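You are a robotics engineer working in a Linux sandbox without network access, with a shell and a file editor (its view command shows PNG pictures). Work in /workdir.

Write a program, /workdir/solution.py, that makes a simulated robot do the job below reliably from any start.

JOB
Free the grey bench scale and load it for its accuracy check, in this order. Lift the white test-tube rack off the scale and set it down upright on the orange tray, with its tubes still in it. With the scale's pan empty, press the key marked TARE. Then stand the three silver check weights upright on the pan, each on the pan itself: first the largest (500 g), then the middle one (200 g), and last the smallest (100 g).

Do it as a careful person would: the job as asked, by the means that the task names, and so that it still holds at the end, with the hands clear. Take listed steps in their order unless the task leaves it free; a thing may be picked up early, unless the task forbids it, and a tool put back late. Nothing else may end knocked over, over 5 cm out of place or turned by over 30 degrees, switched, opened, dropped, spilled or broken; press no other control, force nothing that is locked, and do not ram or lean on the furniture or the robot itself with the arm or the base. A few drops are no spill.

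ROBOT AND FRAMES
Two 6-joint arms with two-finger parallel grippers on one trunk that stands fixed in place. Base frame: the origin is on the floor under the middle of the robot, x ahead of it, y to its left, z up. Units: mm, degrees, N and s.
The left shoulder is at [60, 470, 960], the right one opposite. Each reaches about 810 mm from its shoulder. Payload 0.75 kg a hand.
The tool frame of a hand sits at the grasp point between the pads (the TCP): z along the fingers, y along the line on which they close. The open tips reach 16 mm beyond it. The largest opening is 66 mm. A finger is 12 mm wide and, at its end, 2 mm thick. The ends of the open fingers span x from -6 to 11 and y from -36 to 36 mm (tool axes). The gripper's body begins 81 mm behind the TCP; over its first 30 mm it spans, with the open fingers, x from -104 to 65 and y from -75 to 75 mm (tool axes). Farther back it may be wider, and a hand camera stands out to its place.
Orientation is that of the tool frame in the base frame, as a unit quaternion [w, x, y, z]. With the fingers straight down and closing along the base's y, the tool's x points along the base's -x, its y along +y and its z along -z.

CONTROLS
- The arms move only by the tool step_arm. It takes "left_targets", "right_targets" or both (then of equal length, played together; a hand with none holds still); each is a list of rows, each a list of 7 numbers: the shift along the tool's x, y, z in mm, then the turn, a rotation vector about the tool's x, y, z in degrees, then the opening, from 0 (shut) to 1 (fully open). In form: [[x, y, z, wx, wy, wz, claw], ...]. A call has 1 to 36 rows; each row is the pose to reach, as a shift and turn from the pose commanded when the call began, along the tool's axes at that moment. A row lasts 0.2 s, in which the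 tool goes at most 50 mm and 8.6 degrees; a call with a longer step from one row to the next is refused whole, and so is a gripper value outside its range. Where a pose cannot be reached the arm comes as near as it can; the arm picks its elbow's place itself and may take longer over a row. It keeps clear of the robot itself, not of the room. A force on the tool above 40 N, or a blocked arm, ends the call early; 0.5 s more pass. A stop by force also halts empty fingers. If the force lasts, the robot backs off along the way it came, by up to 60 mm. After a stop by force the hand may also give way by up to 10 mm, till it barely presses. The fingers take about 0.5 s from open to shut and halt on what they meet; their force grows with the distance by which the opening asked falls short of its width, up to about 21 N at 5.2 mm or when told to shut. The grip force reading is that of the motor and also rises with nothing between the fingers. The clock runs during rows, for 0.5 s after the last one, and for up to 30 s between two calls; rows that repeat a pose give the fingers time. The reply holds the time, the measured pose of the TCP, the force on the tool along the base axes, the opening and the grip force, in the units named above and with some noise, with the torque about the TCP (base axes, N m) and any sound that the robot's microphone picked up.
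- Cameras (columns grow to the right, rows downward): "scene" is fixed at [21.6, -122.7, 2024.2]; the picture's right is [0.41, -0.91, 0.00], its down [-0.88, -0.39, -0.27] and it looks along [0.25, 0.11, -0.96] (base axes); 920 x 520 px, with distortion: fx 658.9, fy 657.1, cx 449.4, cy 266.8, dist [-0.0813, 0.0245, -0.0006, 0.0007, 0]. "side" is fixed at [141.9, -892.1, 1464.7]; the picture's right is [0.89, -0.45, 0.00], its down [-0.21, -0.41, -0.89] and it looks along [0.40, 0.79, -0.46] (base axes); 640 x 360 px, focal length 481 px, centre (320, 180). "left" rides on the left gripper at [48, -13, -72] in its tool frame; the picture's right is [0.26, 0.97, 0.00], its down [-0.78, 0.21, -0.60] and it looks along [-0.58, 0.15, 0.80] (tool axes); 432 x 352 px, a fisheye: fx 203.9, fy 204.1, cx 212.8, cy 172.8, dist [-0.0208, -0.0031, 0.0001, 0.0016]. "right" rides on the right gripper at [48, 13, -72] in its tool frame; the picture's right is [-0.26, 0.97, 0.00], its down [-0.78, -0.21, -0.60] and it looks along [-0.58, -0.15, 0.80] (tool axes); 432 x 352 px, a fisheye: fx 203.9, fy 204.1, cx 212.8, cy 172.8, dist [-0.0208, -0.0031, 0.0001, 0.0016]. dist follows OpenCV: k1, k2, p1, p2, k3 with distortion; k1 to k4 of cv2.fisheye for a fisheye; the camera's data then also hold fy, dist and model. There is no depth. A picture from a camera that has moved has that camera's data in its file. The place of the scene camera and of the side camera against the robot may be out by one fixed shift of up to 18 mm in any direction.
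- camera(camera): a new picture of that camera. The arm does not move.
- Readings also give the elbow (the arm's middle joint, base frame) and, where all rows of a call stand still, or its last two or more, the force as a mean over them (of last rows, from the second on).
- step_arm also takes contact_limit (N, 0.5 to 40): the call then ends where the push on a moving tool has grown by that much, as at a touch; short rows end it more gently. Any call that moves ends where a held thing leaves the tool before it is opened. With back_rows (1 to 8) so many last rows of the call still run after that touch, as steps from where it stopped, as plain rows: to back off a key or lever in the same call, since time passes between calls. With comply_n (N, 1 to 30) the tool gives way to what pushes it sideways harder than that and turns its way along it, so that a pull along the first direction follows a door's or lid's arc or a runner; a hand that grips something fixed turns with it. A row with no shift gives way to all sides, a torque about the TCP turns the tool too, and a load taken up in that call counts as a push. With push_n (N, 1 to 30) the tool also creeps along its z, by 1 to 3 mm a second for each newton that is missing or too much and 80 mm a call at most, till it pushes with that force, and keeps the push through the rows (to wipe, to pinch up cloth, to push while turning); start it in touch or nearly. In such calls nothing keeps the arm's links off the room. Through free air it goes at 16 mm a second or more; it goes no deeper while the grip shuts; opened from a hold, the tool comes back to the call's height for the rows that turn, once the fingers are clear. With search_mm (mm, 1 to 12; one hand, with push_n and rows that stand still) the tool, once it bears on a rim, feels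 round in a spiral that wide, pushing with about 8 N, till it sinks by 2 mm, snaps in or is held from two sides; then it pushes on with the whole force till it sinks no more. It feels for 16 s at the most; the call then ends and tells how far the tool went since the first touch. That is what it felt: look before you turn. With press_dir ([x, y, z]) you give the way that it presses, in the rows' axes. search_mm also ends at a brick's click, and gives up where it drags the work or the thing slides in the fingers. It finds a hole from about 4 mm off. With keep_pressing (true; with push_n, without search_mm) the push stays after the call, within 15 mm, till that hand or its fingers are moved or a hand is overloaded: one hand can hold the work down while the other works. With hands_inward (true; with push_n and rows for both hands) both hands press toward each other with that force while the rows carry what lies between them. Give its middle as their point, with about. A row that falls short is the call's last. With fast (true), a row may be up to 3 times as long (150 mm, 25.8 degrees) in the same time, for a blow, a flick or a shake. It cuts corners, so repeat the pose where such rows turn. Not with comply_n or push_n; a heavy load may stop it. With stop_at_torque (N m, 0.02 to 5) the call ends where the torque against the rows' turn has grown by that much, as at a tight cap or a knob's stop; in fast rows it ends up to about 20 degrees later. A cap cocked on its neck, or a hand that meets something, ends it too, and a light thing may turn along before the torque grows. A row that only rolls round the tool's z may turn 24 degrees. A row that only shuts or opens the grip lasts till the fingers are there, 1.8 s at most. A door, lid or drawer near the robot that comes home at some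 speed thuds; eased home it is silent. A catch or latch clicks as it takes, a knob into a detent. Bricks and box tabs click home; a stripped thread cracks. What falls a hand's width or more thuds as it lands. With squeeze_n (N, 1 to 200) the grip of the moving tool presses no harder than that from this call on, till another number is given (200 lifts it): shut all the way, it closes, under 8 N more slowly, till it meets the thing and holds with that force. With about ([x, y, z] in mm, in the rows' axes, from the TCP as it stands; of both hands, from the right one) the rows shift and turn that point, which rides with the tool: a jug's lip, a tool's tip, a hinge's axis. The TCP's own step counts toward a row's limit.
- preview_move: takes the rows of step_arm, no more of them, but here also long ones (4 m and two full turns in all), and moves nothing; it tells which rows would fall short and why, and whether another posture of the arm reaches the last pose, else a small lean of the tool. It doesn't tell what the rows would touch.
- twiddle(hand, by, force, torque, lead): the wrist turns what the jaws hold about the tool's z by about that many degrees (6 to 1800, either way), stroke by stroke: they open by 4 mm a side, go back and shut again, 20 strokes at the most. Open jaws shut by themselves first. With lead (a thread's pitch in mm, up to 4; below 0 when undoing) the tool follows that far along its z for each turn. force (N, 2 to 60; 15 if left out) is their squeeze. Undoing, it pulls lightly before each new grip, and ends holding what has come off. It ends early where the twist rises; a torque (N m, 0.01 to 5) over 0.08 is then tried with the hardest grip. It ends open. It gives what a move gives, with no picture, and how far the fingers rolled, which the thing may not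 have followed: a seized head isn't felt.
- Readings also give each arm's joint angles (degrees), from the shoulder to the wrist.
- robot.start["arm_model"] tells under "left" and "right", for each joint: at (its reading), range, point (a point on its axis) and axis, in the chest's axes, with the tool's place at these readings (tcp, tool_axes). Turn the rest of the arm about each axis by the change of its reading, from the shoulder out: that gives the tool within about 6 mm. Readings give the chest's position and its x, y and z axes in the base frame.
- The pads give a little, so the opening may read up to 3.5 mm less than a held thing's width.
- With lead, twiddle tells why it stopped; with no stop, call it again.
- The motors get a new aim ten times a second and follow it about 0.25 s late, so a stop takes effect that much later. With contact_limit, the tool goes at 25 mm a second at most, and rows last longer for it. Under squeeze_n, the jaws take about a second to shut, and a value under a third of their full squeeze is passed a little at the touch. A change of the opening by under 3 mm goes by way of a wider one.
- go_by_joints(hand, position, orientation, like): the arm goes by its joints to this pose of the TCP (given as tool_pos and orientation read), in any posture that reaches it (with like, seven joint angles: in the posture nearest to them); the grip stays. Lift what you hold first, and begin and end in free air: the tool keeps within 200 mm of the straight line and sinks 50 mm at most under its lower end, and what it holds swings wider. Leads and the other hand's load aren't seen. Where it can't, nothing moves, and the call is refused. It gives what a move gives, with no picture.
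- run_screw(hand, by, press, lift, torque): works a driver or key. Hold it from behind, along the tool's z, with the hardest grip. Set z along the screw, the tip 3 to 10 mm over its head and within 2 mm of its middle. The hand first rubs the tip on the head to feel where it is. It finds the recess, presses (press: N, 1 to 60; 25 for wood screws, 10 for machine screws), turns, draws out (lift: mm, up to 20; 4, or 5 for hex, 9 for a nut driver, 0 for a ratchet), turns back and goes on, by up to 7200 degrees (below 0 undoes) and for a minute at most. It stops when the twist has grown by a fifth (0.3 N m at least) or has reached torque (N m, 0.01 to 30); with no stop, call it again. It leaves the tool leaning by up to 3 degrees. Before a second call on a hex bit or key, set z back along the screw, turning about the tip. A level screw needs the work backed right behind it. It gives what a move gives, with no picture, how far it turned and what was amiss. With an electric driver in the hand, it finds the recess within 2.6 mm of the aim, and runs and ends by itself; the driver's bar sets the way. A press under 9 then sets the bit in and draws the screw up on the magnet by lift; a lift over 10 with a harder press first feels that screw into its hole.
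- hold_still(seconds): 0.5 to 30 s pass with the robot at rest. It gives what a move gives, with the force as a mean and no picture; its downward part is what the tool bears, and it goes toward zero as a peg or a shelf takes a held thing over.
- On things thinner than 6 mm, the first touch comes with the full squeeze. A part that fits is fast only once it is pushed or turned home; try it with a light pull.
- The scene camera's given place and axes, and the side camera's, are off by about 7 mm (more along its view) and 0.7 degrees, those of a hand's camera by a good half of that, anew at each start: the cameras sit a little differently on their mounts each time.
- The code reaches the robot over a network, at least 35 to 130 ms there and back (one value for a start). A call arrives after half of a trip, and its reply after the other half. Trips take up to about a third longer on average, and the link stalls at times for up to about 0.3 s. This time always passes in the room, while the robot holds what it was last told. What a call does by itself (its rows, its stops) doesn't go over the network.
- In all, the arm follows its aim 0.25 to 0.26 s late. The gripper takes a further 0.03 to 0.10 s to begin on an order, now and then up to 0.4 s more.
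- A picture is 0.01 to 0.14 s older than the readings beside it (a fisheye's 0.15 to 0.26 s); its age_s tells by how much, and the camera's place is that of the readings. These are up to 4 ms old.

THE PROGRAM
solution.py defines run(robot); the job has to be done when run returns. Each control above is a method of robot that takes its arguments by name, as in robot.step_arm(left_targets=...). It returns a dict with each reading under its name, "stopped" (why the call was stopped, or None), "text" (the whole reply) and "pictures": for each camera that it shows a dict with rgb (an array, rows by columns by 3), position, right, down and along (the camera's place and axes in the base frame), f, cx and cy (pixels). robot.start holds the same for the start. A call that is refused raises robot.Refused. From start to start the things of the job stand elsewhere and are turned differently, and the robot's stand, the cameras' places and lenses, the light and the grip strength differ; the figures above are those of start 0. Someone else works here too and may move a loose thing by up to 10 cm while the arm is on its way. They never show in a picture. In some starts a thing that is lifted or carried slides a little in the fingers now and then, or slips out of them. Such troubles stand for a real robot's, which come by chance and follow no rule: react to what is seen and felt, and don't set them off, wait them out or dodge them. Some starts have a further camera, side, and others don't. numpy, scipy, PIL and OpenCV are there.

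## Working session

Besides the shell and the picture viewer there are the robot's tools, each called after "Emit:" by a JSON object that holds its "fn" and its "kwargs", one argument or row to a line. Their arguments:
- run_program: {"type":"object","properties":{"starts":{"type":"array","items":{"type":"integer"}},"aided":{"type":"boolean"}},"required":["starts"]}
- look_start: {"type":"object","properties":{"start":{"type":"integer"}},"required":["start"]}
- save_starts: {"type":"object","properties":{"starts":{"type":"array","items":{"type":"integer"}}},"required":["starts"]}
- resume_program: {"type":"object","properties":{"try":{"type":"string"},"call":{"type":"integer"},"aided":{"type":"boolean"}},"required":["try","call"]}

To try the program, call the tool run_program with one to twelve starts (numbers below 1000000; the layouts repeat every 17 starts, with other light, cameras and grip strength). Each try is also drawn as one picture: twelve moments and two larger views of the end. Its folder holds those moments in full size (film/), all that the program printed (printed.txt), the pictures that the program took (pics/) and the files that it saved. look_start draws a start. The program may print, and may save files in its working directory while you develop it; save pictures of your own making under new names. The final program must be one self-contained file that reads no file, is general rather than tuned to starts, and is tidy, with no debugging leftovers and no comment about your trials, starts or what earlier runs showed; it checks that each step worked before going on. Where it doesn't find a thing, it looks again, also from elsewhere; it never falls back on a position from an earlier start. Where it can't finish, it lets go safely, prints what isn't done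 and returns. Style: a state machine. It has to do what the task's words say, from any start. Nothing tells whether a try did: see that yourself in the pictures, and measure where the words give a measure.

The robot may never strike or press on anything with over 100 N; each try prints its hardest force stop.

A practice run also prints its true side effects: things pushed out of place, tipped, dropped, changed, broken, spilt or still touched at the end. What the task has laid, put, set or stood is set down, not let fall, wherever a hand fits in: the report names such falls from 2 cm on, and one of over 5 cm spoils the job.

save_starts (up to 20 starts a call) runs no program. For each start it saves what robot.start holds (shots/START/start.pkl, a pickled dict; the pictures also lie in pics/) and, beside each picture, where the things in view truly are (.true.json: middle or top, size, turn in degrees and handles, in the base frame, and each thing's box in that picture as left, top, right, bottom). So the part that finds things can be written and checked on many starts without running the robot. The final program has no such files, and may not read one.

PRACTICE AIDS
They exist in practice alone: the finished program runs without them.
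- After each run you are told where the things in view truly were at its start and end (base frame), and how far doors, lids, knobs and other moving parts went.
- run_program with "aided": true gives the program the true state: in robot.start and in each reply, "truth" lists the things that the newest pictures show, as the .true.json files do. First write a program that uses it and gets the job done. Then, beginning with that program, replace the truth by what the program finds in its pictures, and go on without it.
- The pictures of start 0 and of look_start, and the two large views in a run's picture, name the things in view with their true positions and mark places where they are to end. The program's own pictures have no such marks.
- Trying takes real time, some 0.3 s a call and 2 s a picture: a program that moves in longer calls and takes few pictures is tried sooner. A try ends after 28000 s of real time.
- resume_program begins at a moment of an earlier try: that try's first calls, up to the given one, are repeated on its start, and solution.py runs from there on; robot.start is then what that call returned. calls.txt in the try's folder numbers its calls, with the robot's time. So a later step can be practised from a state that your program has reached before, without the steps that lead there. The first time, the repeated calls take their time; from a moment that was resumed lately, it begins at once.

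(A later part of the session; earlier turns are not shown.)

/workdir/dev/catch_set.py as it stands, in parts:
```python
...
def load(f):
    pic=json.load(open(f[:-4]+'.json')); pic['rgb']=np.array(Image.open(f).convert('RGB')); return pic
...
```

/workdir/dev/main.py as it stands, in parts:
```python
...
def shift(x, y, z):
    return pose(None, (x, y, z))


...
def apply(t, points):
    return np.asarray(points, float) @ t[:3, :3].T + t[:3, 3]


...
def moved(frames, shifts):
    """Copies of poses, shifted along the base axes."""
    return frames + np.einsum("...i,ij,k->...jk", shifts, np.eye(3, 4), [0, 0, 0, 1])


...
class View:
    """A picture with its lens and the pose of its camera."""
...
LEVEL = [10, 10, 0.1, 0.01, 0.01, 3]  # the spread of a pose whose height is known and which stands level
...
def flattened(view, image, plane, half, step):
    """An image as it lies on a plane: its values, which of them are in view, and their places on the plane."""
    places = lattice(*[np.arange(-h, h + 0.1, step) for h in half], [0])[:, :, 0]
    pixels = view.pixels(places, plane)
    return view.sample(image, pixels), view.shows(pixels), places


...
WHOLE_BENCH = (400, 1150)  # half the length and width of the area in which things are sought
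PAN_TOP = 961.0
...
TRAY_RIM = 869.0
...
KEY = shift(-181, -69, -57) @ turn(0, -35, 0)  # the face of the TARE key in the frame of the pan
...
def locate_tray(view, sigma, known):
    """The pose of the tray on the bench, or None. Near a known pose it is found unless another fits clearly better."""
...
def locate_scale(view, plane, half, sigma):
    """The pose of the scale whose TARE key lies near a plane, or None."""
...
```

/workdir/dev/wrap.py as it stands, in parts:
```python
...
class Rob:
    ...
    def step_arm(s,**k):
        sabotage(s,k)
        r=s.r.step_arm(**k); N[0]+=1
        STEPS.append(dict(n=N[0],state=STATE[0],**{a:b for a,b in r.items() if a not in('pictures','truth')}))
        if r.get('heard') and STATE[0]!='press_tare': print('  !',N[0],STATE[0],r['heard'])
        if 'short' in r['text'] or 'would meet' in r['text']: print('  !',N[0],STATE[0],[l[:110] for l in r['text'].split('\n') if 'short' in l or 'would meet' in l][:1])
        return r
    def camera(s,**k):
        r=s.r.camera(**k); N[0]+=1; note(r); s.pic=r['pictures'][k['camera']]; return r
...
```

View /workdir/dev/a.png

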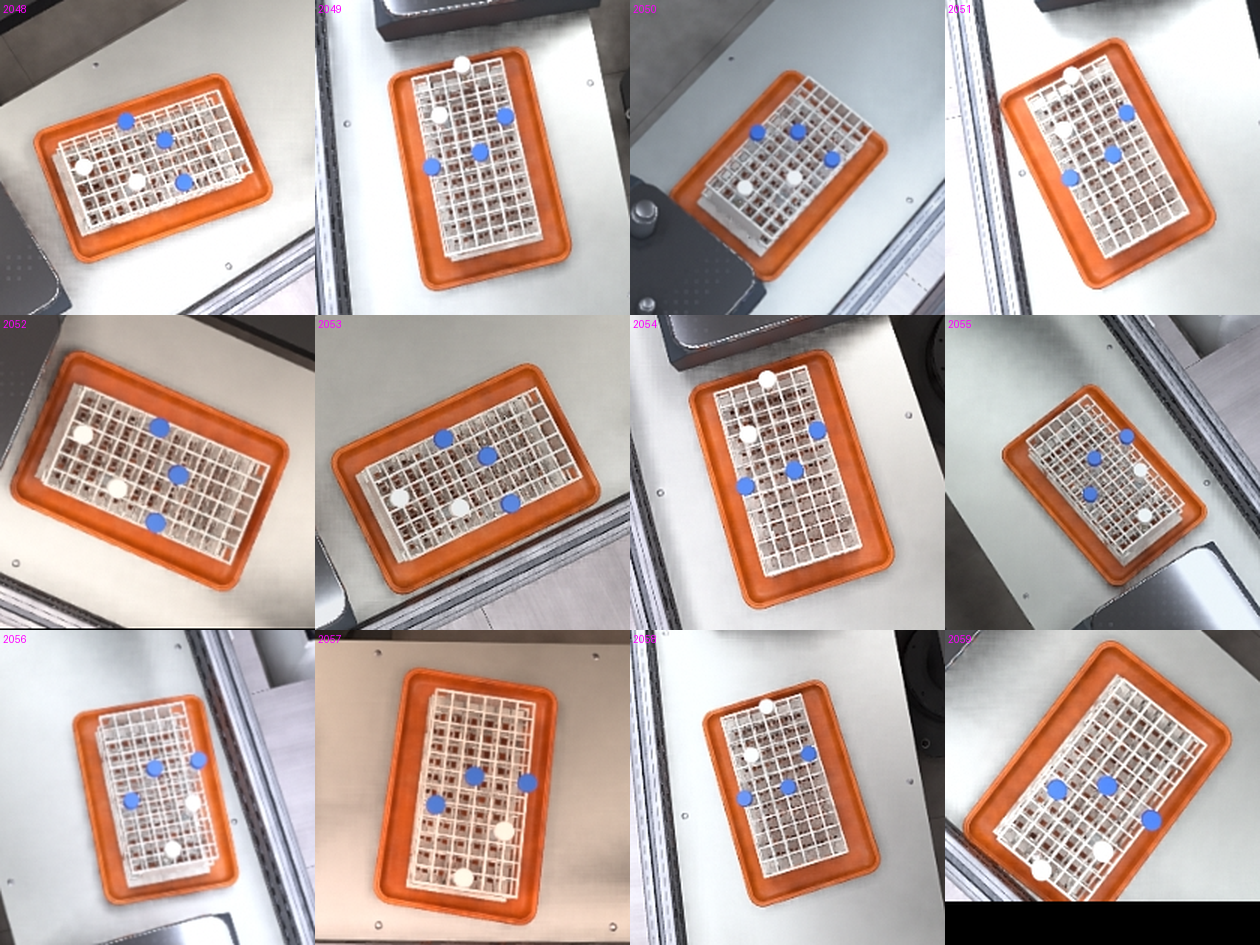

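View /workdir/dev/b.png

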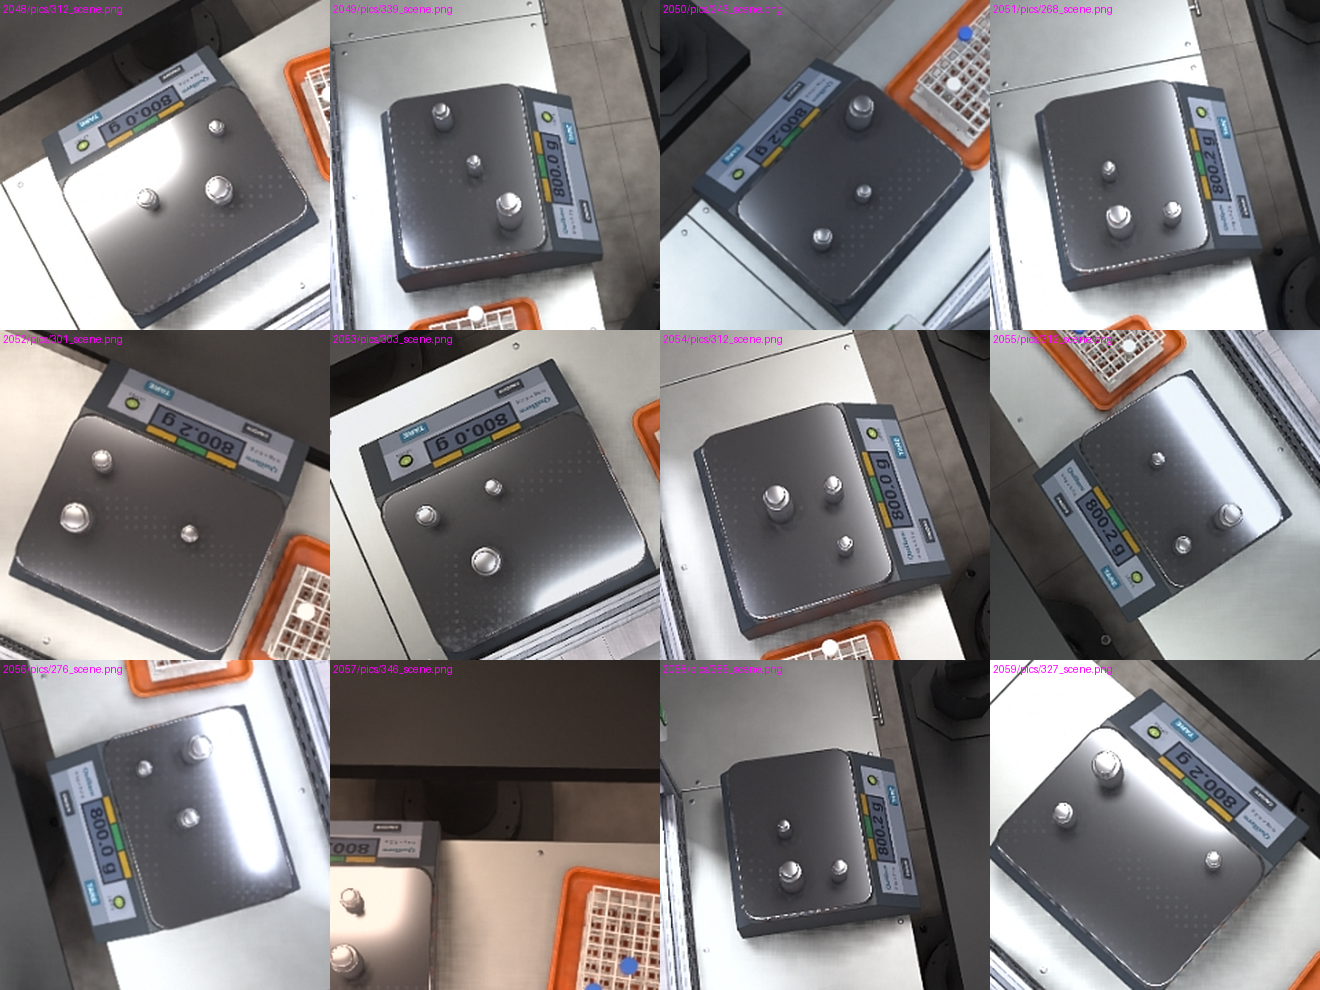

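```bash
cd /workdir; ls runs/044_start2057/pics | grep png | tr '\n' ' '; echo; ls runs/044_start2058/pics | grep png | tr '\n' ' '; echo; python - <<'EOF'
from PIL import Image
import glob
fs=sorted(glob.glob('runs/044_start2057/pics/*_scene.png'))
s=Image.new('RGB',(920,1040))
s.paste(Image.open(fs[1]),(0,0)); s.paste(Image.open(fs[-1]),(0,520)); s.save('dev/a.png')
EOF
```

```text
000_left.png 000_right.png 000_scene.png 000_side.png 005_scene.png 006_scene.png 010_right.png 013_right.png 016_right.png 022_left.png 025_left.png 030_right.png 033_right.png 038_left.png 041_left.png 044_scene.png 045_scene.png 048_left.png 051_scene.png 055_right.png 059_right.png 066_right.png 070_right.png 077_right.png 085_right.png 091_right.png 094_right.png 102_right.png 106_left.png 109_left.png 112_left.png 120_left.png 127_left.png 139_left.png 143_left.png 149_scene.png 150_left.png 154_left.png 158_left.png 170_left.png 173_scene.png 174_scene.png 176_right.png 189_scene.png 190_scene.png 193_right.png 196_right.png 199_right.png 234_scene.png 235_scene.png 237_right.png 239_scene.png 240_scene.png 243_right.png 246_right.png 249_right.png 256_right.png 294_scene.png 295_scene.png 296_scene.png 299_right.png 302_right.png 305_right.png 310_right.png 344_scene.png 345_scene.png 346_scene.png 349_right.png 
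000_left.png 000_right.png 000_scene.png 000_side.png 005_scene.png 006_scene.png 009_left.png 012_scene.png 015_right.png 019_right.png 023_right.png 027_right.png 032_right.png 034_right.png 039_right.png 042_right.png 047_right.png 052_left.png 055_left.png 059_left.png 067_left.png 069_left.png 082_left.png 086_left.png 096_scene.png 097_left.png 101_left.png 107_left.png 120_scene.png 121_scene.png 125_left.png 129_left.png 132_left.png 135_left.png 143_left.png 149_left.png 155_left.png 157_left.png 160_scene.png 161_left.png 167_left.png 169_left.png 189_left.png 192_scene.png 193_scene.png 195_right.png 209_scene.png 210_scene.png 213_right.png 215_right.png 258_scene.png 259_scene.png 262_right.png 266_right.png 271_scene.png 272_scene.png 274_right.png 276_scene.png 279_right.png 283_scene.png 284_scene.png 285_scene.png 287_right.png 290_right.png 296_right.png 334_scene.png 335_scene.png 339_right.png 346_right.png 384_scene.png 385_scene.png 
```

View /workdir/dev/a.png

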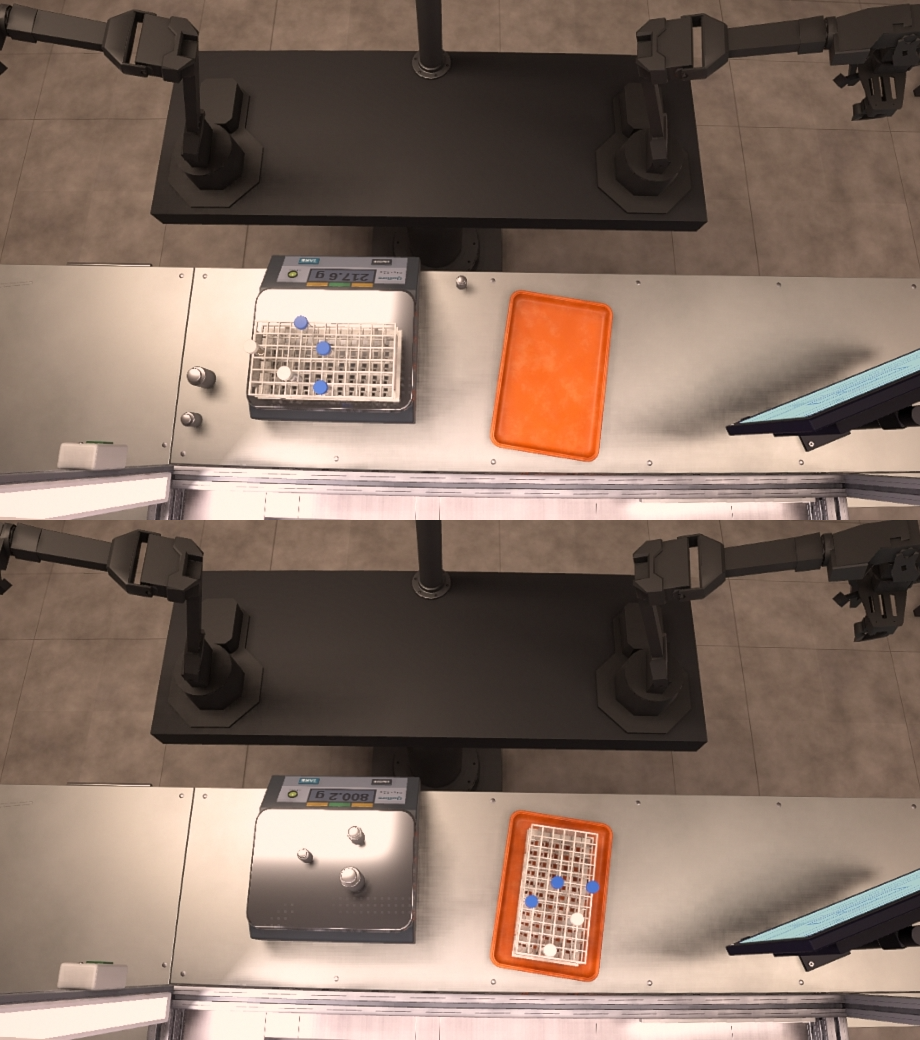

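```bash
cd /workdir/dev; cat > t_2057.py <<'EOF'
import sys,glob,json
sys.path.insert(0,'/workdir/dev')
from main import *
from PIL import Image
np.set_printoptions(precision=2,suppress=True,linewidth=200)
def pic(f):
    p=json.load(open(f[:-4]+'.json')); p['rgb']=np.array(Image.open(f).convert('RGB')); return p
for n in ('005','006','346'):
    v=View(pic(f'/workdir/runs/044_start2057/pics/{n}_scene.png'),zoom=2)
    tray=locate_tray(v,[20,20,20,.01,.01,5],None); v.pose=shift(0,0,TRAY_RIM-tray[2,3])@v.pose
    plane=shift(450,0,PAN_TOP+KEY[2,3])
    print(n,'scale',locate_scale(v,plane,WHOLE_BENCH,LEVEL))
    red,green,blue=np.moveaxis(v.rgb,-1,0)
    key=shift(480,-158,961)@KEY
    for name,hue,mark in (('teal',np.minimum(green,blue)-red,np.zeros(3)),('green',green-np.maximum(red,blue),np.array([71,72,-1.5]))):
        marks=moved(plane,KEY[:3,:3]@mark)
        flat,seen,places=flattened(v,hue/(green+15),marks,WHOLE_BENCH,2)
        tint=ndimage.gaussian_filter(flat*seen,4)
        near=np.linalg.norm((apply(marks,places)-apply(key,mark))[...,:2],axis=-1)<30
        print('  ',name,'near max',tint[near].max(),'rank',((tint==ndimage.maximum_filter(tint,15))&(tint>tint[near].max())).sum())
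    white=np.median(v.rgb[v.rgb[...,2]>=np.percentile(v.rgb[...,2],85)],0)+1
    print('  white',white,'mean',v.rgb.mean((0,1)))
EOF
python t_2057.py; cd ..; sed -n 92,125p runs/044_start2058/calls.txt | tr '\n' ';'
python - <<'EOF'
from PIL import Image, ImageDraw
d='/workdir/runs/044_start2058/pics/'
s=Image.new('RGB',(1296,1056))
for k,n in enumerate(['096_scene','097_left','101_left','107_left','120_scene','125_left','129_left','149_left','160_scene']):
    im=Image.open(d+n+'.png').convert('RGB')
    im=im.resize((432,244)) if 'scene' in n else im
    ImageDraw.Draw(im).text((3,3),n,fill=(255,0,255)); s.paste(im,(k%3*432,k//3*352))
s.save('/workdir/dev/b.png')
EOF
```

```text
005 scale None
   teal near max 0.023396114 rank 7
   green near max 0.027660584 rank 0
  white [251. 222. 208.] mean [135.52 113.76 100.49]
006 scale None
   teal near max 0.022788426 rank 6
   green near max 0.028493294 rank 0
  white [251. 222. 208.] mean [135.52 113.76 100.5 ]
346 scale None
   teal near max 0.024056787 rank 6
   green near max 0.026956966 rank 0
  white [252. 223. 209.] mean [132.65 113.47 101.52]
92 177.0 s step_arm;93 178.4 s step_arm;94 179.9 s step_arm;95 181.5 s step_arm;96 184.3 s step_arm;97 191.5 s step_arm;98 193.1 s step_arm;99 193.2 s camera;100 198.8 s camera;101 210.8 s step_arm;102 213.6 s step_arm;103 213.7 s camera;104 217.2 s step_arm;105 223.8 s step_arm;106 223.9 s camera;107 226.4 s step_arm;108 227.6 s step_arm;109 227.7 s camera;110 230.2 s step_arm;111 231.2 s step_arm;112 231.3 s camera;113 233.2 s step_arm;114 234.2 s step_arm;115 235.2 s step_arm;116 236.3 s step_arm;117 237.3 s step_arm;118 238.3 s step_arm;119 238.4 s camera;120 240.1 s step_arm;121 241.1 s step_arm;122 242.1 s step_arm;123 243.1 s step_arm;124 244.1 s step_arm;125 244.2 s camera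;
```

View /workdir/dev/b.png

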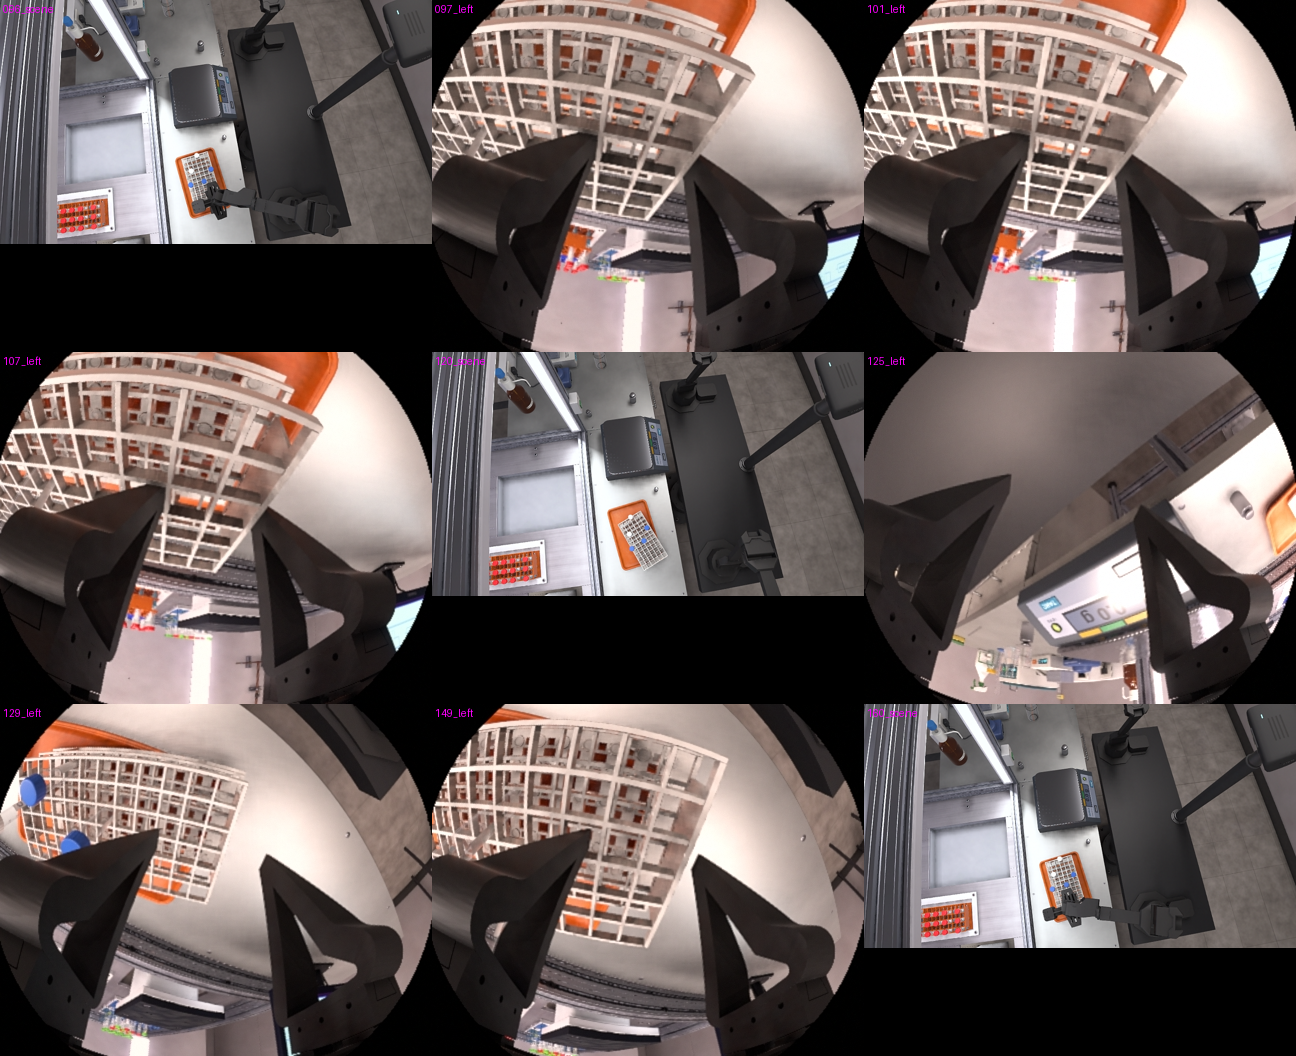

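```bash
cd /workdir; sed -n 66,101p runs/044_start2058/calls.txt | tr '\n' ';'; echo; ls runs/044_start2058/film; cat dev/parts/d_arm.py dev/parts/m_plan.py
```

```text
66 142.0 s camera;67 143.5 s step_arm;68 144.7 s step_arm;69 144.8 s camera;70 148.3 s step_arm;71 150.1 s step_arm;72 151.9 s step_arm;73 153.5 s step_arm;74 155.5 s step_arm;75 157.3 s step_arm;76 159.1 s step_arm;77 160.5 s step_arm;78 160.6 s camera;79 162.6 s camera;80 164.2 s step_arm;81 165.2 s step_arm;82 166.2 s step_arm;83 166.3 s camera;84 168.5 s step_arm;85 169.5 s step_arm;86 170.5 s step_arm;87 171.7 s step_arm;88 171.8 s camera;89 173.6 s step_arm;90 174.6 s step_arm;91 175.8 s step_arm;92 177.0 s step_arm;93 178.4 s step_arm;94 179.9 s step_arm;95 181.5 s step_arm;96 184.3 s step_arm;97 191.5 s step_arm;98 193.1 s step_arm;99 193.2 s camera;100 198.8 s camera;101 210.8 s step_arm;
00_0s.png
01_53s.png
02_95s.png
03_161s.png
04_211s.png
05_300s.png
06_375s.png
07_453s.png
08_494s.png
09_581s.png
10_615s.png
11_669s.png


# ---------------------------------------------------------------- the arms
# Joints: waist, shoulder, elbow, forearm roll, wrist pitch, hand roll, all counted as on the right arm.

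UPPER_ARM = np.array([60.0, 0.0, 300.0])
FOREARM = 300.0
HAND_LENGTH = 200.0
JOINT_RANGE = np.array([[-175, 175], [-104, 70], [2, 178], [-175, 175], [-105, 126], [-175, 175]])
JOINT_FRICTION = np.array([0.2, 0.9, 0.55, 0.15, 0.25, 0.2])  # how far a moving joint trails its command
JOINT_SAG = np.array([0.0, 1.0, 0.3, 0.0, 0.0, 0.0])


def about(axis, angles):
    """Rotation matrices about a coordinate axis, for an array of angles."""
    c, s = np.cos(np.radians(angles)), np.sin(np.radians(angles))
    i, j = (axis + 1) % 3, (axis + 2) % 3
    r = np.zeros(np.shape(angles) + (3, 3))
    r[..., axis, axis], r[..., i, i], r[..., j, j], r[..., j, i], r[..., i, j] = 1, c, c, s, -s
    return r


def forward(shoulder, q):
    """Tool poses, elbows and wrists for an array of joint angles."""
    upper = about(2, q[..., 0]) @ about(1, q[..., 1])
    fore = upper @ about(1, q[..., 2])
    elbow = shoulder + upper @ UPPER_ARM
    wrist = elbow + FOREARM * fore[..., 2]
    tool = np.tile(np.eye(4), q.shape[:-1] + (1, 1))
    tool[..., :3, :3] = fore @ about(2, q[..., 3]) @ about(1, q[..., 4]) @ about(2, q[..., 5])
    tool[..., :3, 3] = wrist + HAND_LENGTH * tool[..., :3, 2]
    return tool, elbow, wrist


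def backward(shoulder, tool):
    """Joint angles, with the elbow up and the wrist bent forward, for an array of tool poses; NaN out of reach."""
    wrist = tool[..., :3, 3] - HAND_LENGTH * tool[..., :3, 2] - shoulder
    out, span, upper = np.hypot(wrist[..., 0], wrist[..., 1]), np.linalg.norm(wrist, axis=-1), np.linalg.norm(UPPER_ARM)
    slope = np.arctan2(out, wrist[..., 2])
    with np.errstate(invalid="ignore"):
        lift = slope - np.arccos((upper ** 2 + span ** 2 - FOREARM ** 2) / (2 * upper * span))
        drop = slope + np.arccos((FOREARM ** 2 + span ** 2 - upper ** 2) / (2 * FOREARM * span))
    waist, lift = np.arctan2(wrist[..., 1], wrist[..., 0]), lift - np.arctan2(UPPER_ARM[0], UPPER_ARM[2])
    m = np.swapaxes(about(2, np.degrees(waist)) @ about(1, np.degrees(drop)), -1, -2) @ tool[..., :3, :3]
    return np.degrees(np.stack([waist, lift, drop - lift, np.arctan2(m[..., 1, 2], m[..., 0, 2]),
                                np.arccos(np.clip(m[..., 2, 2], -1, 1)), np.arctan2(m[..., 2, 1], -m[..., 2, 0])], -1))


def reading_pose(reply, name):
    w, x, y, z = reply[name + "_orientation"]
    return pose(Rotation.from_quat([x, y, z, w]).as_matrix(), reply[name + "_tool_pos"])


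# ---------------------------------------------------------------- planning
# In a stance the fingers lean from straight down toward a heading; their closing line is level, but for a cant.

DOWN = pose(np.diag([-1.0, 1.0, -1.0]))
HAND_BLOCKS = [((-22, -75, -111), (22, 75, -81)), ((-104, -24, -135), (-22, 24, -81)),
               ((30, -28, -95), (65, 28, -62)), ((-35, -40, -225), (35, 40, -111))]
FINGER_BLOCK = (-25, -58, -81), (25, 58, 15)
EASY_STRETCH = {"large": 515, "middle": 560, "small": 570}  # beyond it, a loaded arm's friction reads as a collision


def stance(position, heading, lean, cant=0):
    """Tool poses for arrays of positions, headings and leans."""
    rotation = about(2, heading) @ about(0, cant) @ about(1, -np.asarray(lean, float)) @ DOWN[:3, :3]
    tool = np.tile(np.eye(4), np.broadcast_shapes(rotation.shape[:-2], np.shape(position)[:-1]) + (1, 1))
    tool[..., :3, :3], tool[..., :3, 3] = rotation, position
    return tool


def block_points(low, high, spacing=28):
    """Points all over a block."""
    return lattice(*[np.linspace(a, b, int((b - a) / spacing) + 2) for a, b in zip(low, high)]).reshape(-1, 3)


def block_planes(frame, low, high):
    """The faces of a block, as rows that give a point's distance outside each."""
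    return np.c_[np.r_[np.eye(3), -np.eye(3)], np.r_[np.negative(high), low]] @ inverse(frame)


BODY_POINTS = np.concatenate([block_points(*block) for block in HAND_BLOCKS])


def hand_points(opening):
    finger = np.concatenate([finger_section(behind, opening) for behind in (0, 16, 28, 38, 46, 54, 62, 70, 78)])
    return np.concatenate([finger, finger * [1, -1, 1], BODY_POINTS])


def strain(hand, tools, load=None):
    """How awkward tool poses are for an arm with a named load: over 1000 at its limits, and infinite beyond them."""
    q = hand.solve(tools)
    _, elbow, wrist = forward(hand.shoulder, q)
    span = np.linalg.norm(wrist - hand.shoulder, axis=-1)
    corners = np.array([[-104, 0, -135, 1], [65, 0, -95, 1], [0, 75, -111, 1], [0, -75, -111, 1], [0, 0, 15, 1]])
    corners = np.einsum("...ij,pj->...pi", tools[..., :3, :], corners)
    forearm, offset = unit(elbow - wrist)[..., None, :], corners - wrist[..., None, :]
    off_arm = np.linalg.norm(offset - forearm * np.maximum((offset * forearm).sum(-1, keepdims=True), 0), axis=-1)
    off_base = np.linalg.norm((corners - hand.shoulder)[..., :2], axis=-1)
    leeway = np.minimum(q - JOINT_RANGE[:, 0], JOINT_RANGE[:, 1] - q).min(-1)
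    easy = (leeway > 4) & (span < 599) & (q[..., 4] > 15) & (off_arm.min(-1) > 55) & (off_base.min(-1) > 115)
    cost = (np.maximum(span - 525, 0) / 30) ** 2 + (np.maximum(230 - span, 0) / 30) ** 2
    stretch = np.maximum(span, np.linalg.norm(tools[..., :3, 3] - hand.shoulder, axis=-1) - 125)
    cost += (np.maximum(stretch - EASY_STRETCH.get(load, np.inf), 0) / 8) ** 2
    cost += (q[..., 3] / 70) ** 2 + (q[..., 5] / 130) ** 2 + 1000 * ~easy
    return np.where(leeway > -2, cost, np.inf)


def crowding(hand, tools, points, solids, margin):
    """How near the arm and points that ride with the tool come to solids: a cost and the least distance."""
    _, elbow, wrist = forward(hand.shoulder, np.nan_to_num(hand.solve(tools)))
    links = np.concatenate([np.linspace(wrist, elbow, 11, axis=-2),
                            np.linspace(elbow, hand.shoulder, 8, axis=-2)[..., 1:4, :]], -2)
    aside = 22 * unit(np.cross(wrist - hand.shoulder, [0, 0, 1]))[..., None, :]
    world = np.concatenate([points @ np.swapaxes(tools[..., :3, :3], -1, -2) + tools[..., None, :3, 3],
                            links + aside - [0, 0, 32], links - aside - [0, 0, 32]], -2)
    cost, least = np.zeros(tools.shape[:-2]), np.full(tools.shape[:-2], np.inf)
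    for planes in solids:
        distance = (world @ planes[:, :3].T + planes[:, 3]).max(-1)
        cost = cost + 10 * (np.maximum(1 - distance / margin, 0) ** 4).sum(-1)
        least = np.minimum(least, distance.min(-1))
    return cost, least


def rate(hand, ways, points, solids, margin=25, load=None):
    """The cost of each of several ways, given as rows of tool poses: over 1000 if it is barred."""
    cost = strain(hand, ways, load).max(-1)
    able = cost < 1000
    if able.any():
        near, least = crowding(hand, ways[able], points, solids, margin)
        cost[able] += near.max(-1) + 1000 * (least.min(-1) < 2)
    return cost


def polar(hand, tool):
    """A tool pose as distance and bearing from the shoulder, height, heading off that bearing, lean and cant."""
    x, y, z = tool[:3, 3] - hand.shoulder * [1, 1, 0]
    bearing, heading, cant = np.degrees([np.arctan2(y, x), np.arctan2(-tool[0, 1], tool[1, 1]), np.arcsin(tool[2, 1])])
    fingers = about(0, -cant) @ about(2, -heading) @ tool[:3, 2]
    lean = np.degrees(np.arctan2(fingers[0], -fingers[2]))
    return np.array([np.hypot(x, y), bearing, z, wrap(heading - bearing), lean, cant])


def from_polar(hand, values):
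    radius, bearing, z, heading, lean, cant = np.moveaxis(values, -1, 0)
    position = np.stack([radius * np.cos(np.radians(bearing)), radius * np.sin(np.radians(bearing)), z], -1)
    return stance(position + hand.shoulder * [1, 1, 0], heading + bearing, lean, cant)


def detours(hand, goal):
    """Ways to a goal: up and back by more or less, across, and down again. A load may rise late, or sink early."""
    first, last = polar(hand, hand.tool), polar(hand, goal)
    if hand.load:
        spans = [(0, 1)] + ([(0.25, 1), (0.4, 1), (0.55, 1)] if first[2] < last[2] else [(0, 0.85), (0, 0.7)])
        choices = spans, (0, 20, 50, 100), [-90], (-80, -40, 0, 50, 130), (0, 50, 130)
    else:
        least_leans = [-90] if min(first[4], last[4]) > 0 else [-90, 5]
        choices = [(0, 1)], (-40, 0, 20, 45, 90, 150), least_leans, (0, 50, 130), (0, 50, 130)
    ways = []
    for span, rise, lean, *pulls in itertools.product(*choices):
        stops = first + np.outer([0, *np.repeat(span, 2), 1], last - first)
        stops[:, 2] = np.repeat([first[2], last[2]], 3)
        stops[2:4, 2] = np.maximum(stops[2:4, 2], max(first[2], last[2]) + rise)
        stops[2:4, 4] = np.maximum(stops[2:4, 4], lean)
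        stops[1:5, 0] -= np.repeat(pulls, 2) * [span[0] > 0, 1, 1, span[1] < 1]
        counts = [6 * (span[0] > 0), 5, 20 - 6 * (span != (0, 1)), 5, 6 * (span[1] < 1)]
        ways.append(np.concatenate([np.linspace(a, b, n + 1)[1:] for a, b, n in zip(stops, stops[1:], counts)]))
    return from_polar(hand, np.array(ways))


def route(hand, goal, solids, hazard):
    """Tool poses along the best free way to a goal. A load is kept away from where a function rates the hazard high."""
    points, margin, ways = hand.points(), 28 if hand.load else 50, detours(hand, goal)
    places = ways[..., :3, 3]
    steps = np.linalg.norm(np.diff(places, axis=1, prepend=np.tile(hand.tool[:3, 3], (len(ways), 1, 1))), axis=-1)
    cost = steps.sum(1) / 150 + (0.5 if hand.load else 0.1) * strain(hand, ways, hand.load and hand.load.name).mean(1)
    if hand.load:
        bottoms = carried(ways @ hand.load.held, np.multiply(hand.load.block[0], [0, 0, 1]))
        cost += (steps * hazard(bottoms)).sum(1) / 100
    at_ends = crowding(hand, np.array([hand.tool, goal]), points, solids, margin)[1].min()
    best, choice = np.inf, None
    for group in np.array_split(np.argsort(cost), len(ways) // 10):
        if cost[group[0]] < best:
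            near, least = crowding(hand, ways[group], points, solids, margin)
            total = cost[group] + near.mean(1) + np.maximum(min(16, at_ends) - least.min(1), 0)
            total[least.min(1) < min(2, at_ends - 2)] = np.inf
            if total.min() < best:
                best, choice = total.min(), group[total.argmin()]
    if choice is None:
        raise Trouble(f"no free way for the {hand.name} hand")
    return ways[choice]
```

```bash
cd /workdir; cat > solution.py <<'EOF'
def run(robot):
    s = robot.start
    print([l for l in s["text"].split("\n") if "right" not in l[:8]][:14])
    robot.camera(camera="left"); robot.camera(camera="scene")
EOF
```

```text
(no output)
```

Emit:
{"fn": "resume_program", "kwargs": {
  "try": "044_start2058",
  "call": 95,
  "aided": true
}}

```text
start 2058: the program ran to its end; ended at 182 s after 2 calls; force stops 0; side effects: white rack is still touched; picture: runs/045_start2058/film.png
truly, at the start (base frame, mm): test-tube rack middle [460.0, -165.0, 997.0], turned 180.0 degrees; orange tray middle [458.0, 274.0, 859.0], turned -172.0 degrees; tare key middle [250.0, -234.0, 902.0], slid to -0.0 (shut 0.0, open 2.0); large check weight middle [361.0, -480.0, 884.0], turned 101.0 degrees; scale pan top [430.0, -165.0, 961.0], turned -90.0 degrees; middle check weight middle [622.0, -425.0, 875.0], turned 16.0 degrees; small check weight middle [316.0, 68.0, 870.0], turned 95.0 degrees; tube cap middle [408.0, -195.0, 1079.0], turned -133.0 degrees; tube cap middle [450.0, -274.0, 1079.0], turned -135.0 degrees; empty tube middle [408.0, -195.0, 1024.0], turned -133.0 degrees; waste tube middle [450.0, -274.0, 1024.0], turned -135.0 degrees; tube cap middle [450.0, -155.0, 1079.0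], turned 152.0 degrees; tube cap middle [491.0, -215.0, 1079.0], turned 134.0 degrees; empty tube middle [450.0, -155.0, 1024.0], turned 152.0 degrees; balance tube middle [491.0, -215.0, 1024.0], turned 134.0 degrees; tube cap middle [512.0, -155.0, 1079.0], turned 130.0 degrees
truly, at the end (base frame, mm): test-tube rack middle [459.0, 273.0, 889.0], turned -171.0 degrees; orange tray middle [458.0, 274.0, 859.0], turned -172.0 degrees; tare key middle [250.0, -234.0, 902.0], slid to -0.0 (shut 0.0, open 2.0); large check weight middle [361.0, -480.0, 884.0], turned 101.0 degrees; scale pan top [430.0, -165.0, 961.0], turned -90.0 degrees; middle check weight middle [622.0, -425.0, 875.0], turned 16.0 degrees; small check weight middle [316.0, 68.0, 870.0], turned 95.0 degrees; empty tube middle [447.0, 281.0, 916.0], turned 156.0 degrees; tube cap middle [447.0, 281.0, 971.0], turned 156.0 degrees; empty tube middle [508.0, 289.0, 917.0], turned 134.0 degrees; tube cap middle [506.0, 287.0, 972.0], turned 134.0 degrees; empty tube middle [411.0, 235.0, 916.0], turned -122.0 degrees; tube cap middle [410.0, 233.0, 971.0], turned -122.0 degrees; balance tube middle [497.0, 229.0, 916.0], turned 142.0 degrees; tube cap middle [496.0, 229.0, 972.0], turned 142.0 degrees; waste tube middle [465.0, 164.0, 916.0], turned -127.0 degrees
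truly, parts that move: tare key slides from 0 (shut) to 2 (open) mm: -0 at the start, -0 to -0 on the way, -0 at the end; scale power key slides from 0 (shut) to 2 (open) mm: -0 at the start, -0 to -0 on the way, -0 at the end
['clock: 181.5', 'left_tool_pos: [432.0, 369.1, 929.5]', 'left_orientation: [0.186, -0.105, 0.977, -0.001]', 'left_force: [0.3, 0.3, -0.7]', 'left_mean force: [1.24, 0.48, 0.21]', 'left_moment: [-0.24, 0.01, -0.09]', 'left_grip_width: 42.4', 'left_finger_force: 32.0', 'left_joint angles: [19.9, -0.7, 0.0, 119.6, -13.6, 42.4, 40.7]', 'left_elbow: [110.6, 449.2, 1260.3]', "left hand out of reach, approached as far as the arm can: row 1 (row 1: the arm can't take that pose from this posture; short by 0.0 mm and 3.0 degrees)", "left joints allow a turn about the tool's z of: [210.0, -130.0]", 'chest position: [0.0, -0.0, 960.0]', 'chest axes: [[1.0, 0.0, 0.0], [0.0, 1.0, 0.0], [0.0, 0.0, 1.0]]']
```

Emit:
{"fn": "resume_program", "kwargs": {
  "try": "044_start2058",
  "call": 96,
  "aided": true
}}

```text
start 2058: the program ran to its end; ended at 185 s after 2 calls; force stops 0; side effects: white rack is still touched; picture: runs/046_start2058/film.png
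truly, at the start (base frame, mm): test-tube rack middle [460.0, -165.0, 997.0], turned 180.0 degrees; orange tray middle [458.0, 274.0, 859.0], turned -172.0 degrees; tare key middle [250.0, -234.0, 902.0], slid to -0.0 (shut 0.0, open 2.0); large check weight middle [361.0, -480.0, 884.0], turned 101.0 degrees; scale pan top [430.0, -165.0, 961.0], turned -90.0 degrees; middle check weight middle [622.0, -425.0, 875.0], turned 16.0 degrees; small check weight middle [316.0, 68.0, 870.0], turned 95.0 degrees; tube cap middle [408.0, -195.0, 1079.0], turned -133.0 degrees; tube cap middle [450.0, -274.0, 1079.0], turned -135.0 degrees; empty tube middle [408.0, -195.0, 1024.0], turned -133.0 degrees; waste tube middle [450.0, -274.0, 1024.0], turned -135.0 degrees; tube cap middle [450.0, -155.0, 1079.0], turned 152.0 degrees; tube cap middle [491.0, -215.0, 1079.0], turned 134.0 degrees; empty tube middle [450.0, -155.0, 1024.0], turned 152.0 degrees; balance tube middle [491.0, -215.0, 1024.0], turned 134.0 degrees; tube cap middle [512.0, -155.0, 1079.0], turned 130.0 degrees
truly, at the end (base frame, mm): test-tube rack middle [432.0, 273.0, 915.0], turned -170.0 degrees; orange tray middle [458.0, 274.0, 859.0], turned -172.0 degrees; tare key middle [250.0, -234.0, 902.0], slid to -0.0 (shut 0.0, open 2.0); large check weight middle [361.0, -480.0, 884.0], turned 101.0 degrees; scale pan top [430.0, -165.0, 961.0], turned -90.0 degrees; middle check weight middle [622.0, -425.0, 875.0], turned 16.0 degrees; small check weight middle [316.0, 68.0, 870.0], turned 95.0 degrees; empty tube middle [422.0, 274.0, 943.0], turned 156.0 degrees; tube cap middle [424.0, 263.0, 997.0], turned 156.0 degrees; empty tube middle [484.0, 285.0, 943.0], turned 133.0 degrees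; tube cap middle [488.0, 271.0, 997.0], turned 133.0 degrees; empty tube middle [388.0, 229.0, 935.0], turned -120.0 degrees; tube cap middle [390.0, 217.0, 989.0], turned -120.0 degrees; balance tube middle [472.0, 224.0, 931.0], turned 144.0 degrees; tube cap middle [474.0, 211.0, 984.0], turned 144.0 degrees; waste tube middle [441.0, 160.0, 918.0], turned -127.0 degrees
truly, parts that move: tare key slides from 0 (shut) to 2 (open) mm: -0 at the start, -0 to -0 on the way, -0 at the end
['clock: 184.3', 'left_tool_pos: [404.3, 364.2, 971.1]', 'left_orientation: [0.181, -0.101, 0.978, -0.001]', 'left_force: [0.4, 0.7, -12.0]', 'left_moment: [-0.09, -0.26, -0.03]', 'left_grip_width: 54.3', 'left_finger_force: 0.0', 'left_joint angles: [22.3, -8.2, 0.0, 119.3, -12.2, 51.0, 40.2]', 'left_elbow: [71.7, 464.5, 1265.3]', "left joints allow a turn about the tool's z of: [210.0, -130.0]", 'chest position: [0.0, -0.0, 960.0]', 'chest axes: [[1.0, 0.0, 0.0], [0.0, 1.0, 0.0], [0.0, 0.0, 1.0]]']
```

```bash
cd /workdir; cp dev/main_044.py solution.py; ls runs | tail -3
```

```text
044_start2059
045_start2058
046_start2058
```

```bash
cd /workdir; grep -l "fell short" runs/*/printed.txt | tr '\n' ' '; echo; grep -h "short by\|would meet" runs/*/printed.txt | cut -c1-220 | tail -20; grep -h "fell short" runs/0[23]*/printed.txt runs/04*/printed.txt | cut -c1-100 | sort | uniq -c | sort -rn | head; grep -n "\.grip(\|\.claw\|let_go\|back_off" dev/main.py
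```

```text
runs/022_start64/printed.txt runs/044_start2058/printed.txt 
dict_keys(['stopped', 'text', 'right hand would fall short', 'truth', 'pictures']) right hand would fall short: row 1 (row 1: joint 5 at its end (1 is at the shoulder); short by 205.0 mm and 0.0 degrees; no clear posture
   ! right hand out of reach, approached as far as the arm can: row 8 (row 8: the arm would meet the other arm; short by 9.0 mm and 0.0 degrees)
   ! right hand out of reach, approached as far as the arm can: row 2 (row 2: the arm would meet the other arm; short by 4.0 mm and 0.0 degrees)
   ! right hand out of reach, approached as far as the arm can: row 2 (row 2: the arm would meet the other arm; short by 5.0 mm and 0.0 degrees)
   ! right hand out of reach, approached as far as the arm can: row 2 (row 2: the arm would meet the other arm; short by 5.0 mm and 0.0 degrees)
   ! right hand out of reach, approached as far as the arm can: row 2 (row 2: the arm would meet the other arm; short by 5.0 mm and 0.0 degrees)
   ! right hand out of reach, approached as far as the arm can: row 2 (row 2: the arm would meet the other arm; short by 5.0 mm and 0.0 degrees)
   ! left hand out of reach, approached as far as the arm can: row 34 (row 34: joint 5 at its end (1 is at the shoulder); short by 7.0 mm and 0.0 degrees)
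['clock: 181.5', 'left_tool_pos: [432.0, 369.1, 929.5]', 'left_orientation: [0.186, -0.105, 0.977, -0.001]', 'left_force: [0.3, 0.3, -0.7]', 'left_mean force: [1.24, 0.48, 0.21]', 'left_moment: [-0.24, 0.01, -0.09]', 'le
      1 set_rack: the left hand fell short
      1 [329] carry_weight: the right hand fell short
      1 [182] carry_weight: the left hand fell short
      1 [179] take_weight: the left hand fell short
602:        self.aim, self.claw, self.sag = self.joints, 1.0, JOINT_SAG
642:            self.aim, self.claw = aims[len(rows) - 1], rows[-1][6]
665:        self.send(aims + aims[-1:], [self.claw] * len(path))
694:        if self.claw == opening / FULL_OPENING:
696:        claws = np.linspace(self.claw, opening / FULL_OPENING, rows + 1)[1:]
717:        if self.mount_quality < 0.95 and self.claw > 0.5:
1553:            hand.grip(FULL_OPENING)
1562:        hand.grip(FULL_OPENING)
1566:    def let_go(self, hand, distance):
1569:        hand.grip(hand.opening)
1572:    def back_off(self, hand):
1574:        if hand.claw < 1:
1576:                self.let_go(hand, 60)
1586:            self.back_off(hand)
1789:        hand.grip(PINCH_OPENING)
1812:        hand.grip(0, 4)
1862:            self.let_go(hand, 60)
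1882:        self.let_go(giver, 38)
1912:        self.let_go(hand, 38)
1936:        hand.grip(0)
1972:        hand.grip(girth(size, grip) + PLAY)
1989:        hand.grip(0, 4)
2038:        self.let_go(hand, 35)
2049:                self.back_off(hand)
```

```bash
cd /workdir; cat > solution.py <<'EOF'
def run(robot):
    def show(tag, s):
        print(tag, s["left_tool_pos"], s["left_orientation"], s["left_joint angles"], s["left_force"], s["left_grip_width"], s["stopped"],
              [l for l in s["text"].split("\n") if "short" in l or "stopped" in l])
    show("start", robot.start)
    print(robot.preview_move(left_targets=[[0, 0, 0, 0, 0, 0, 0]])["text"][:400])
    print(robot.preview_move(left_targets=[[0, 0, 0, 0, 0, 0, 0.27]])["text"][:400])
    show("row", robot.step_arm(left_targets=[[0, 0, 0, 0, 0, 0, c] for c in (0.27, 0.55, 0.82, 0.82, 0.82)]))
    show("again", robot.step_arm(left_targets=[[0, 0, 0, 0, 0, 0, c] for c in (0.82, 0.82, 0.82)]))
EOF
```

```text
(no output)
```

Emit:
{"fn": "resume_program", "kwargs": {
  "try": "044_start2058",
  "call": 94
}}

```text
start 2058: the program ran to its end; ended at 183 s after 4 calls; force stops 0; side effects: white rack is still touched; picture: runs/047_start2058/film.png
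truly, at the start (base frame, mm): test-tube rack middle [460.0, -165.0, 997.0], turned 180.0 degrees; orange tray middle [458.0, 274.0, 859.0], turned -172.0 degrees; tare key middle [250.0, -234.0, 902.0], slid to -0.0 (shut 0.0, open 2.0); large check weight middle [361.0, -480.0, 884.0], turned 101.0 degrees; scale pan top [430.0, -165.0, 961.0], turned -90.0 degrees; middle check weight middle [622.0, -425.0, 875.0], turned 16.0 degrees; small check weight middle [316.0, 68.0, 870.0], turned 95.0 degrees; tube cap middle [408.0, -195.0, 1079.0], turned -133.0 degrees; tube cap middle [450.0, -274.0, 1079.0], turned -135.0 degrees; empty tube middle [408.0, -195.0, 1024.0], turned -133.0 degrees; waste tube middle [450.0, -274.0, 1024.0], turned -135.0 degrees; tube cap middle [450.0, -155.0, 1079.0], turned 152.0 degrees; tube cap middle [491.0, -215.0, 1079.0], turned 134.0 degrees; empty tube middle [450.0, -155.0, 1024.0], turned 152.0 degrees; balance tube middle [491.0, -215.0, 1024.0], turned 134.0 degrees; tube cap middle [512.0, -155.0, 1079.0], turned 130.0 degrees
truly, at the end (base frame, mm): test-tube rack middle [460.0, 267.0, 889.0], turned -171.0 degrees; orange tray middle [458.0, 274.0, 859.0], turned -172.0 degrees; tare key middle [250.0, -234.0, 902.0], slid to -0.0 (shut 0.0, open 2.0); large check weight middle [361.0, -480.0, 884.0], turned 101.0 degrees; scale pan top [430.0, -165.0, 961.0], turned -90.0 degrees; middle check weight middle [622.0, -425.0, 875.0], turned 16.0 degrees; small check weight middle [316.0, 68.0, 870.0], turned 95.0 degrees; tube cap middle [447.0, 278.0, 971.0], turned 154.0 degrees; empty tube middle [510.0, 284.0, 916.0], turned 133.0 degrees; tube cap middle [510.0, 284.0, 971.0], turned 133.0 degrees;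 empty tube middle [414.0, 229.0, 916.0], turned -120.0 degrees; tube cap middle [414.0, 229.0, 971.0], turned -120.0 degrees; balance tube middle [498.0, 224.0, 916.0], turned 142.0 degrees; tube cap middle [498.0, 224.0, 971.0], turned 142.0 degrees; waste tube middle [467.0, 159.0, 916.0], turned -127.0 degrees; tube cap middle [467.0, 159.0, 971.0], turned -127.0 degrees
truly, parts that move: tare key slides from 0 (shut) to 2 (open) mm: -0 at the start, -0 to -0 on the way, -0 at the end; scale power key slides from 0 (shut) to 2 (open) mm: -0 at the start, -0 to -0 on the way, -0 at the end
start [432.0, 369.1, 929.3] [0.186, -0.105, 0.977, -0.001] [19.9, -0.6, 0.0, 119.7, -13.6, 42.4, 40.7] [2.7, -1.1, 11.6] 42.3 None []
every row is in reach
every row is in reach
row [432.0, 369.1, 929.5] [0.186, -0.105, 0.977, -0.001] [19.9, -0.7, 0.0, 119.6, -13.6, 42.4, 40.7] [0.9, 0.0, 0.3] 42.3 None ["left hand out of reach, approached as far as the arm can: row 1 (row 1: the arm can't take that pose from this posture; short by 0.0 mm and 3.0 degrees)"]
again [432.0, 369.3, 929.5] [0.186, -0.106, 0.977, -0.001] [19.9, -0.7, 0.0, 119.6, -13.7, 42.4, 40.8] [1.6, -0.5, 1.6] 54.3 None []
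```

```bash
cd /workdir; cp dev/main_044.py solution.py
```

```text
(no output)
```

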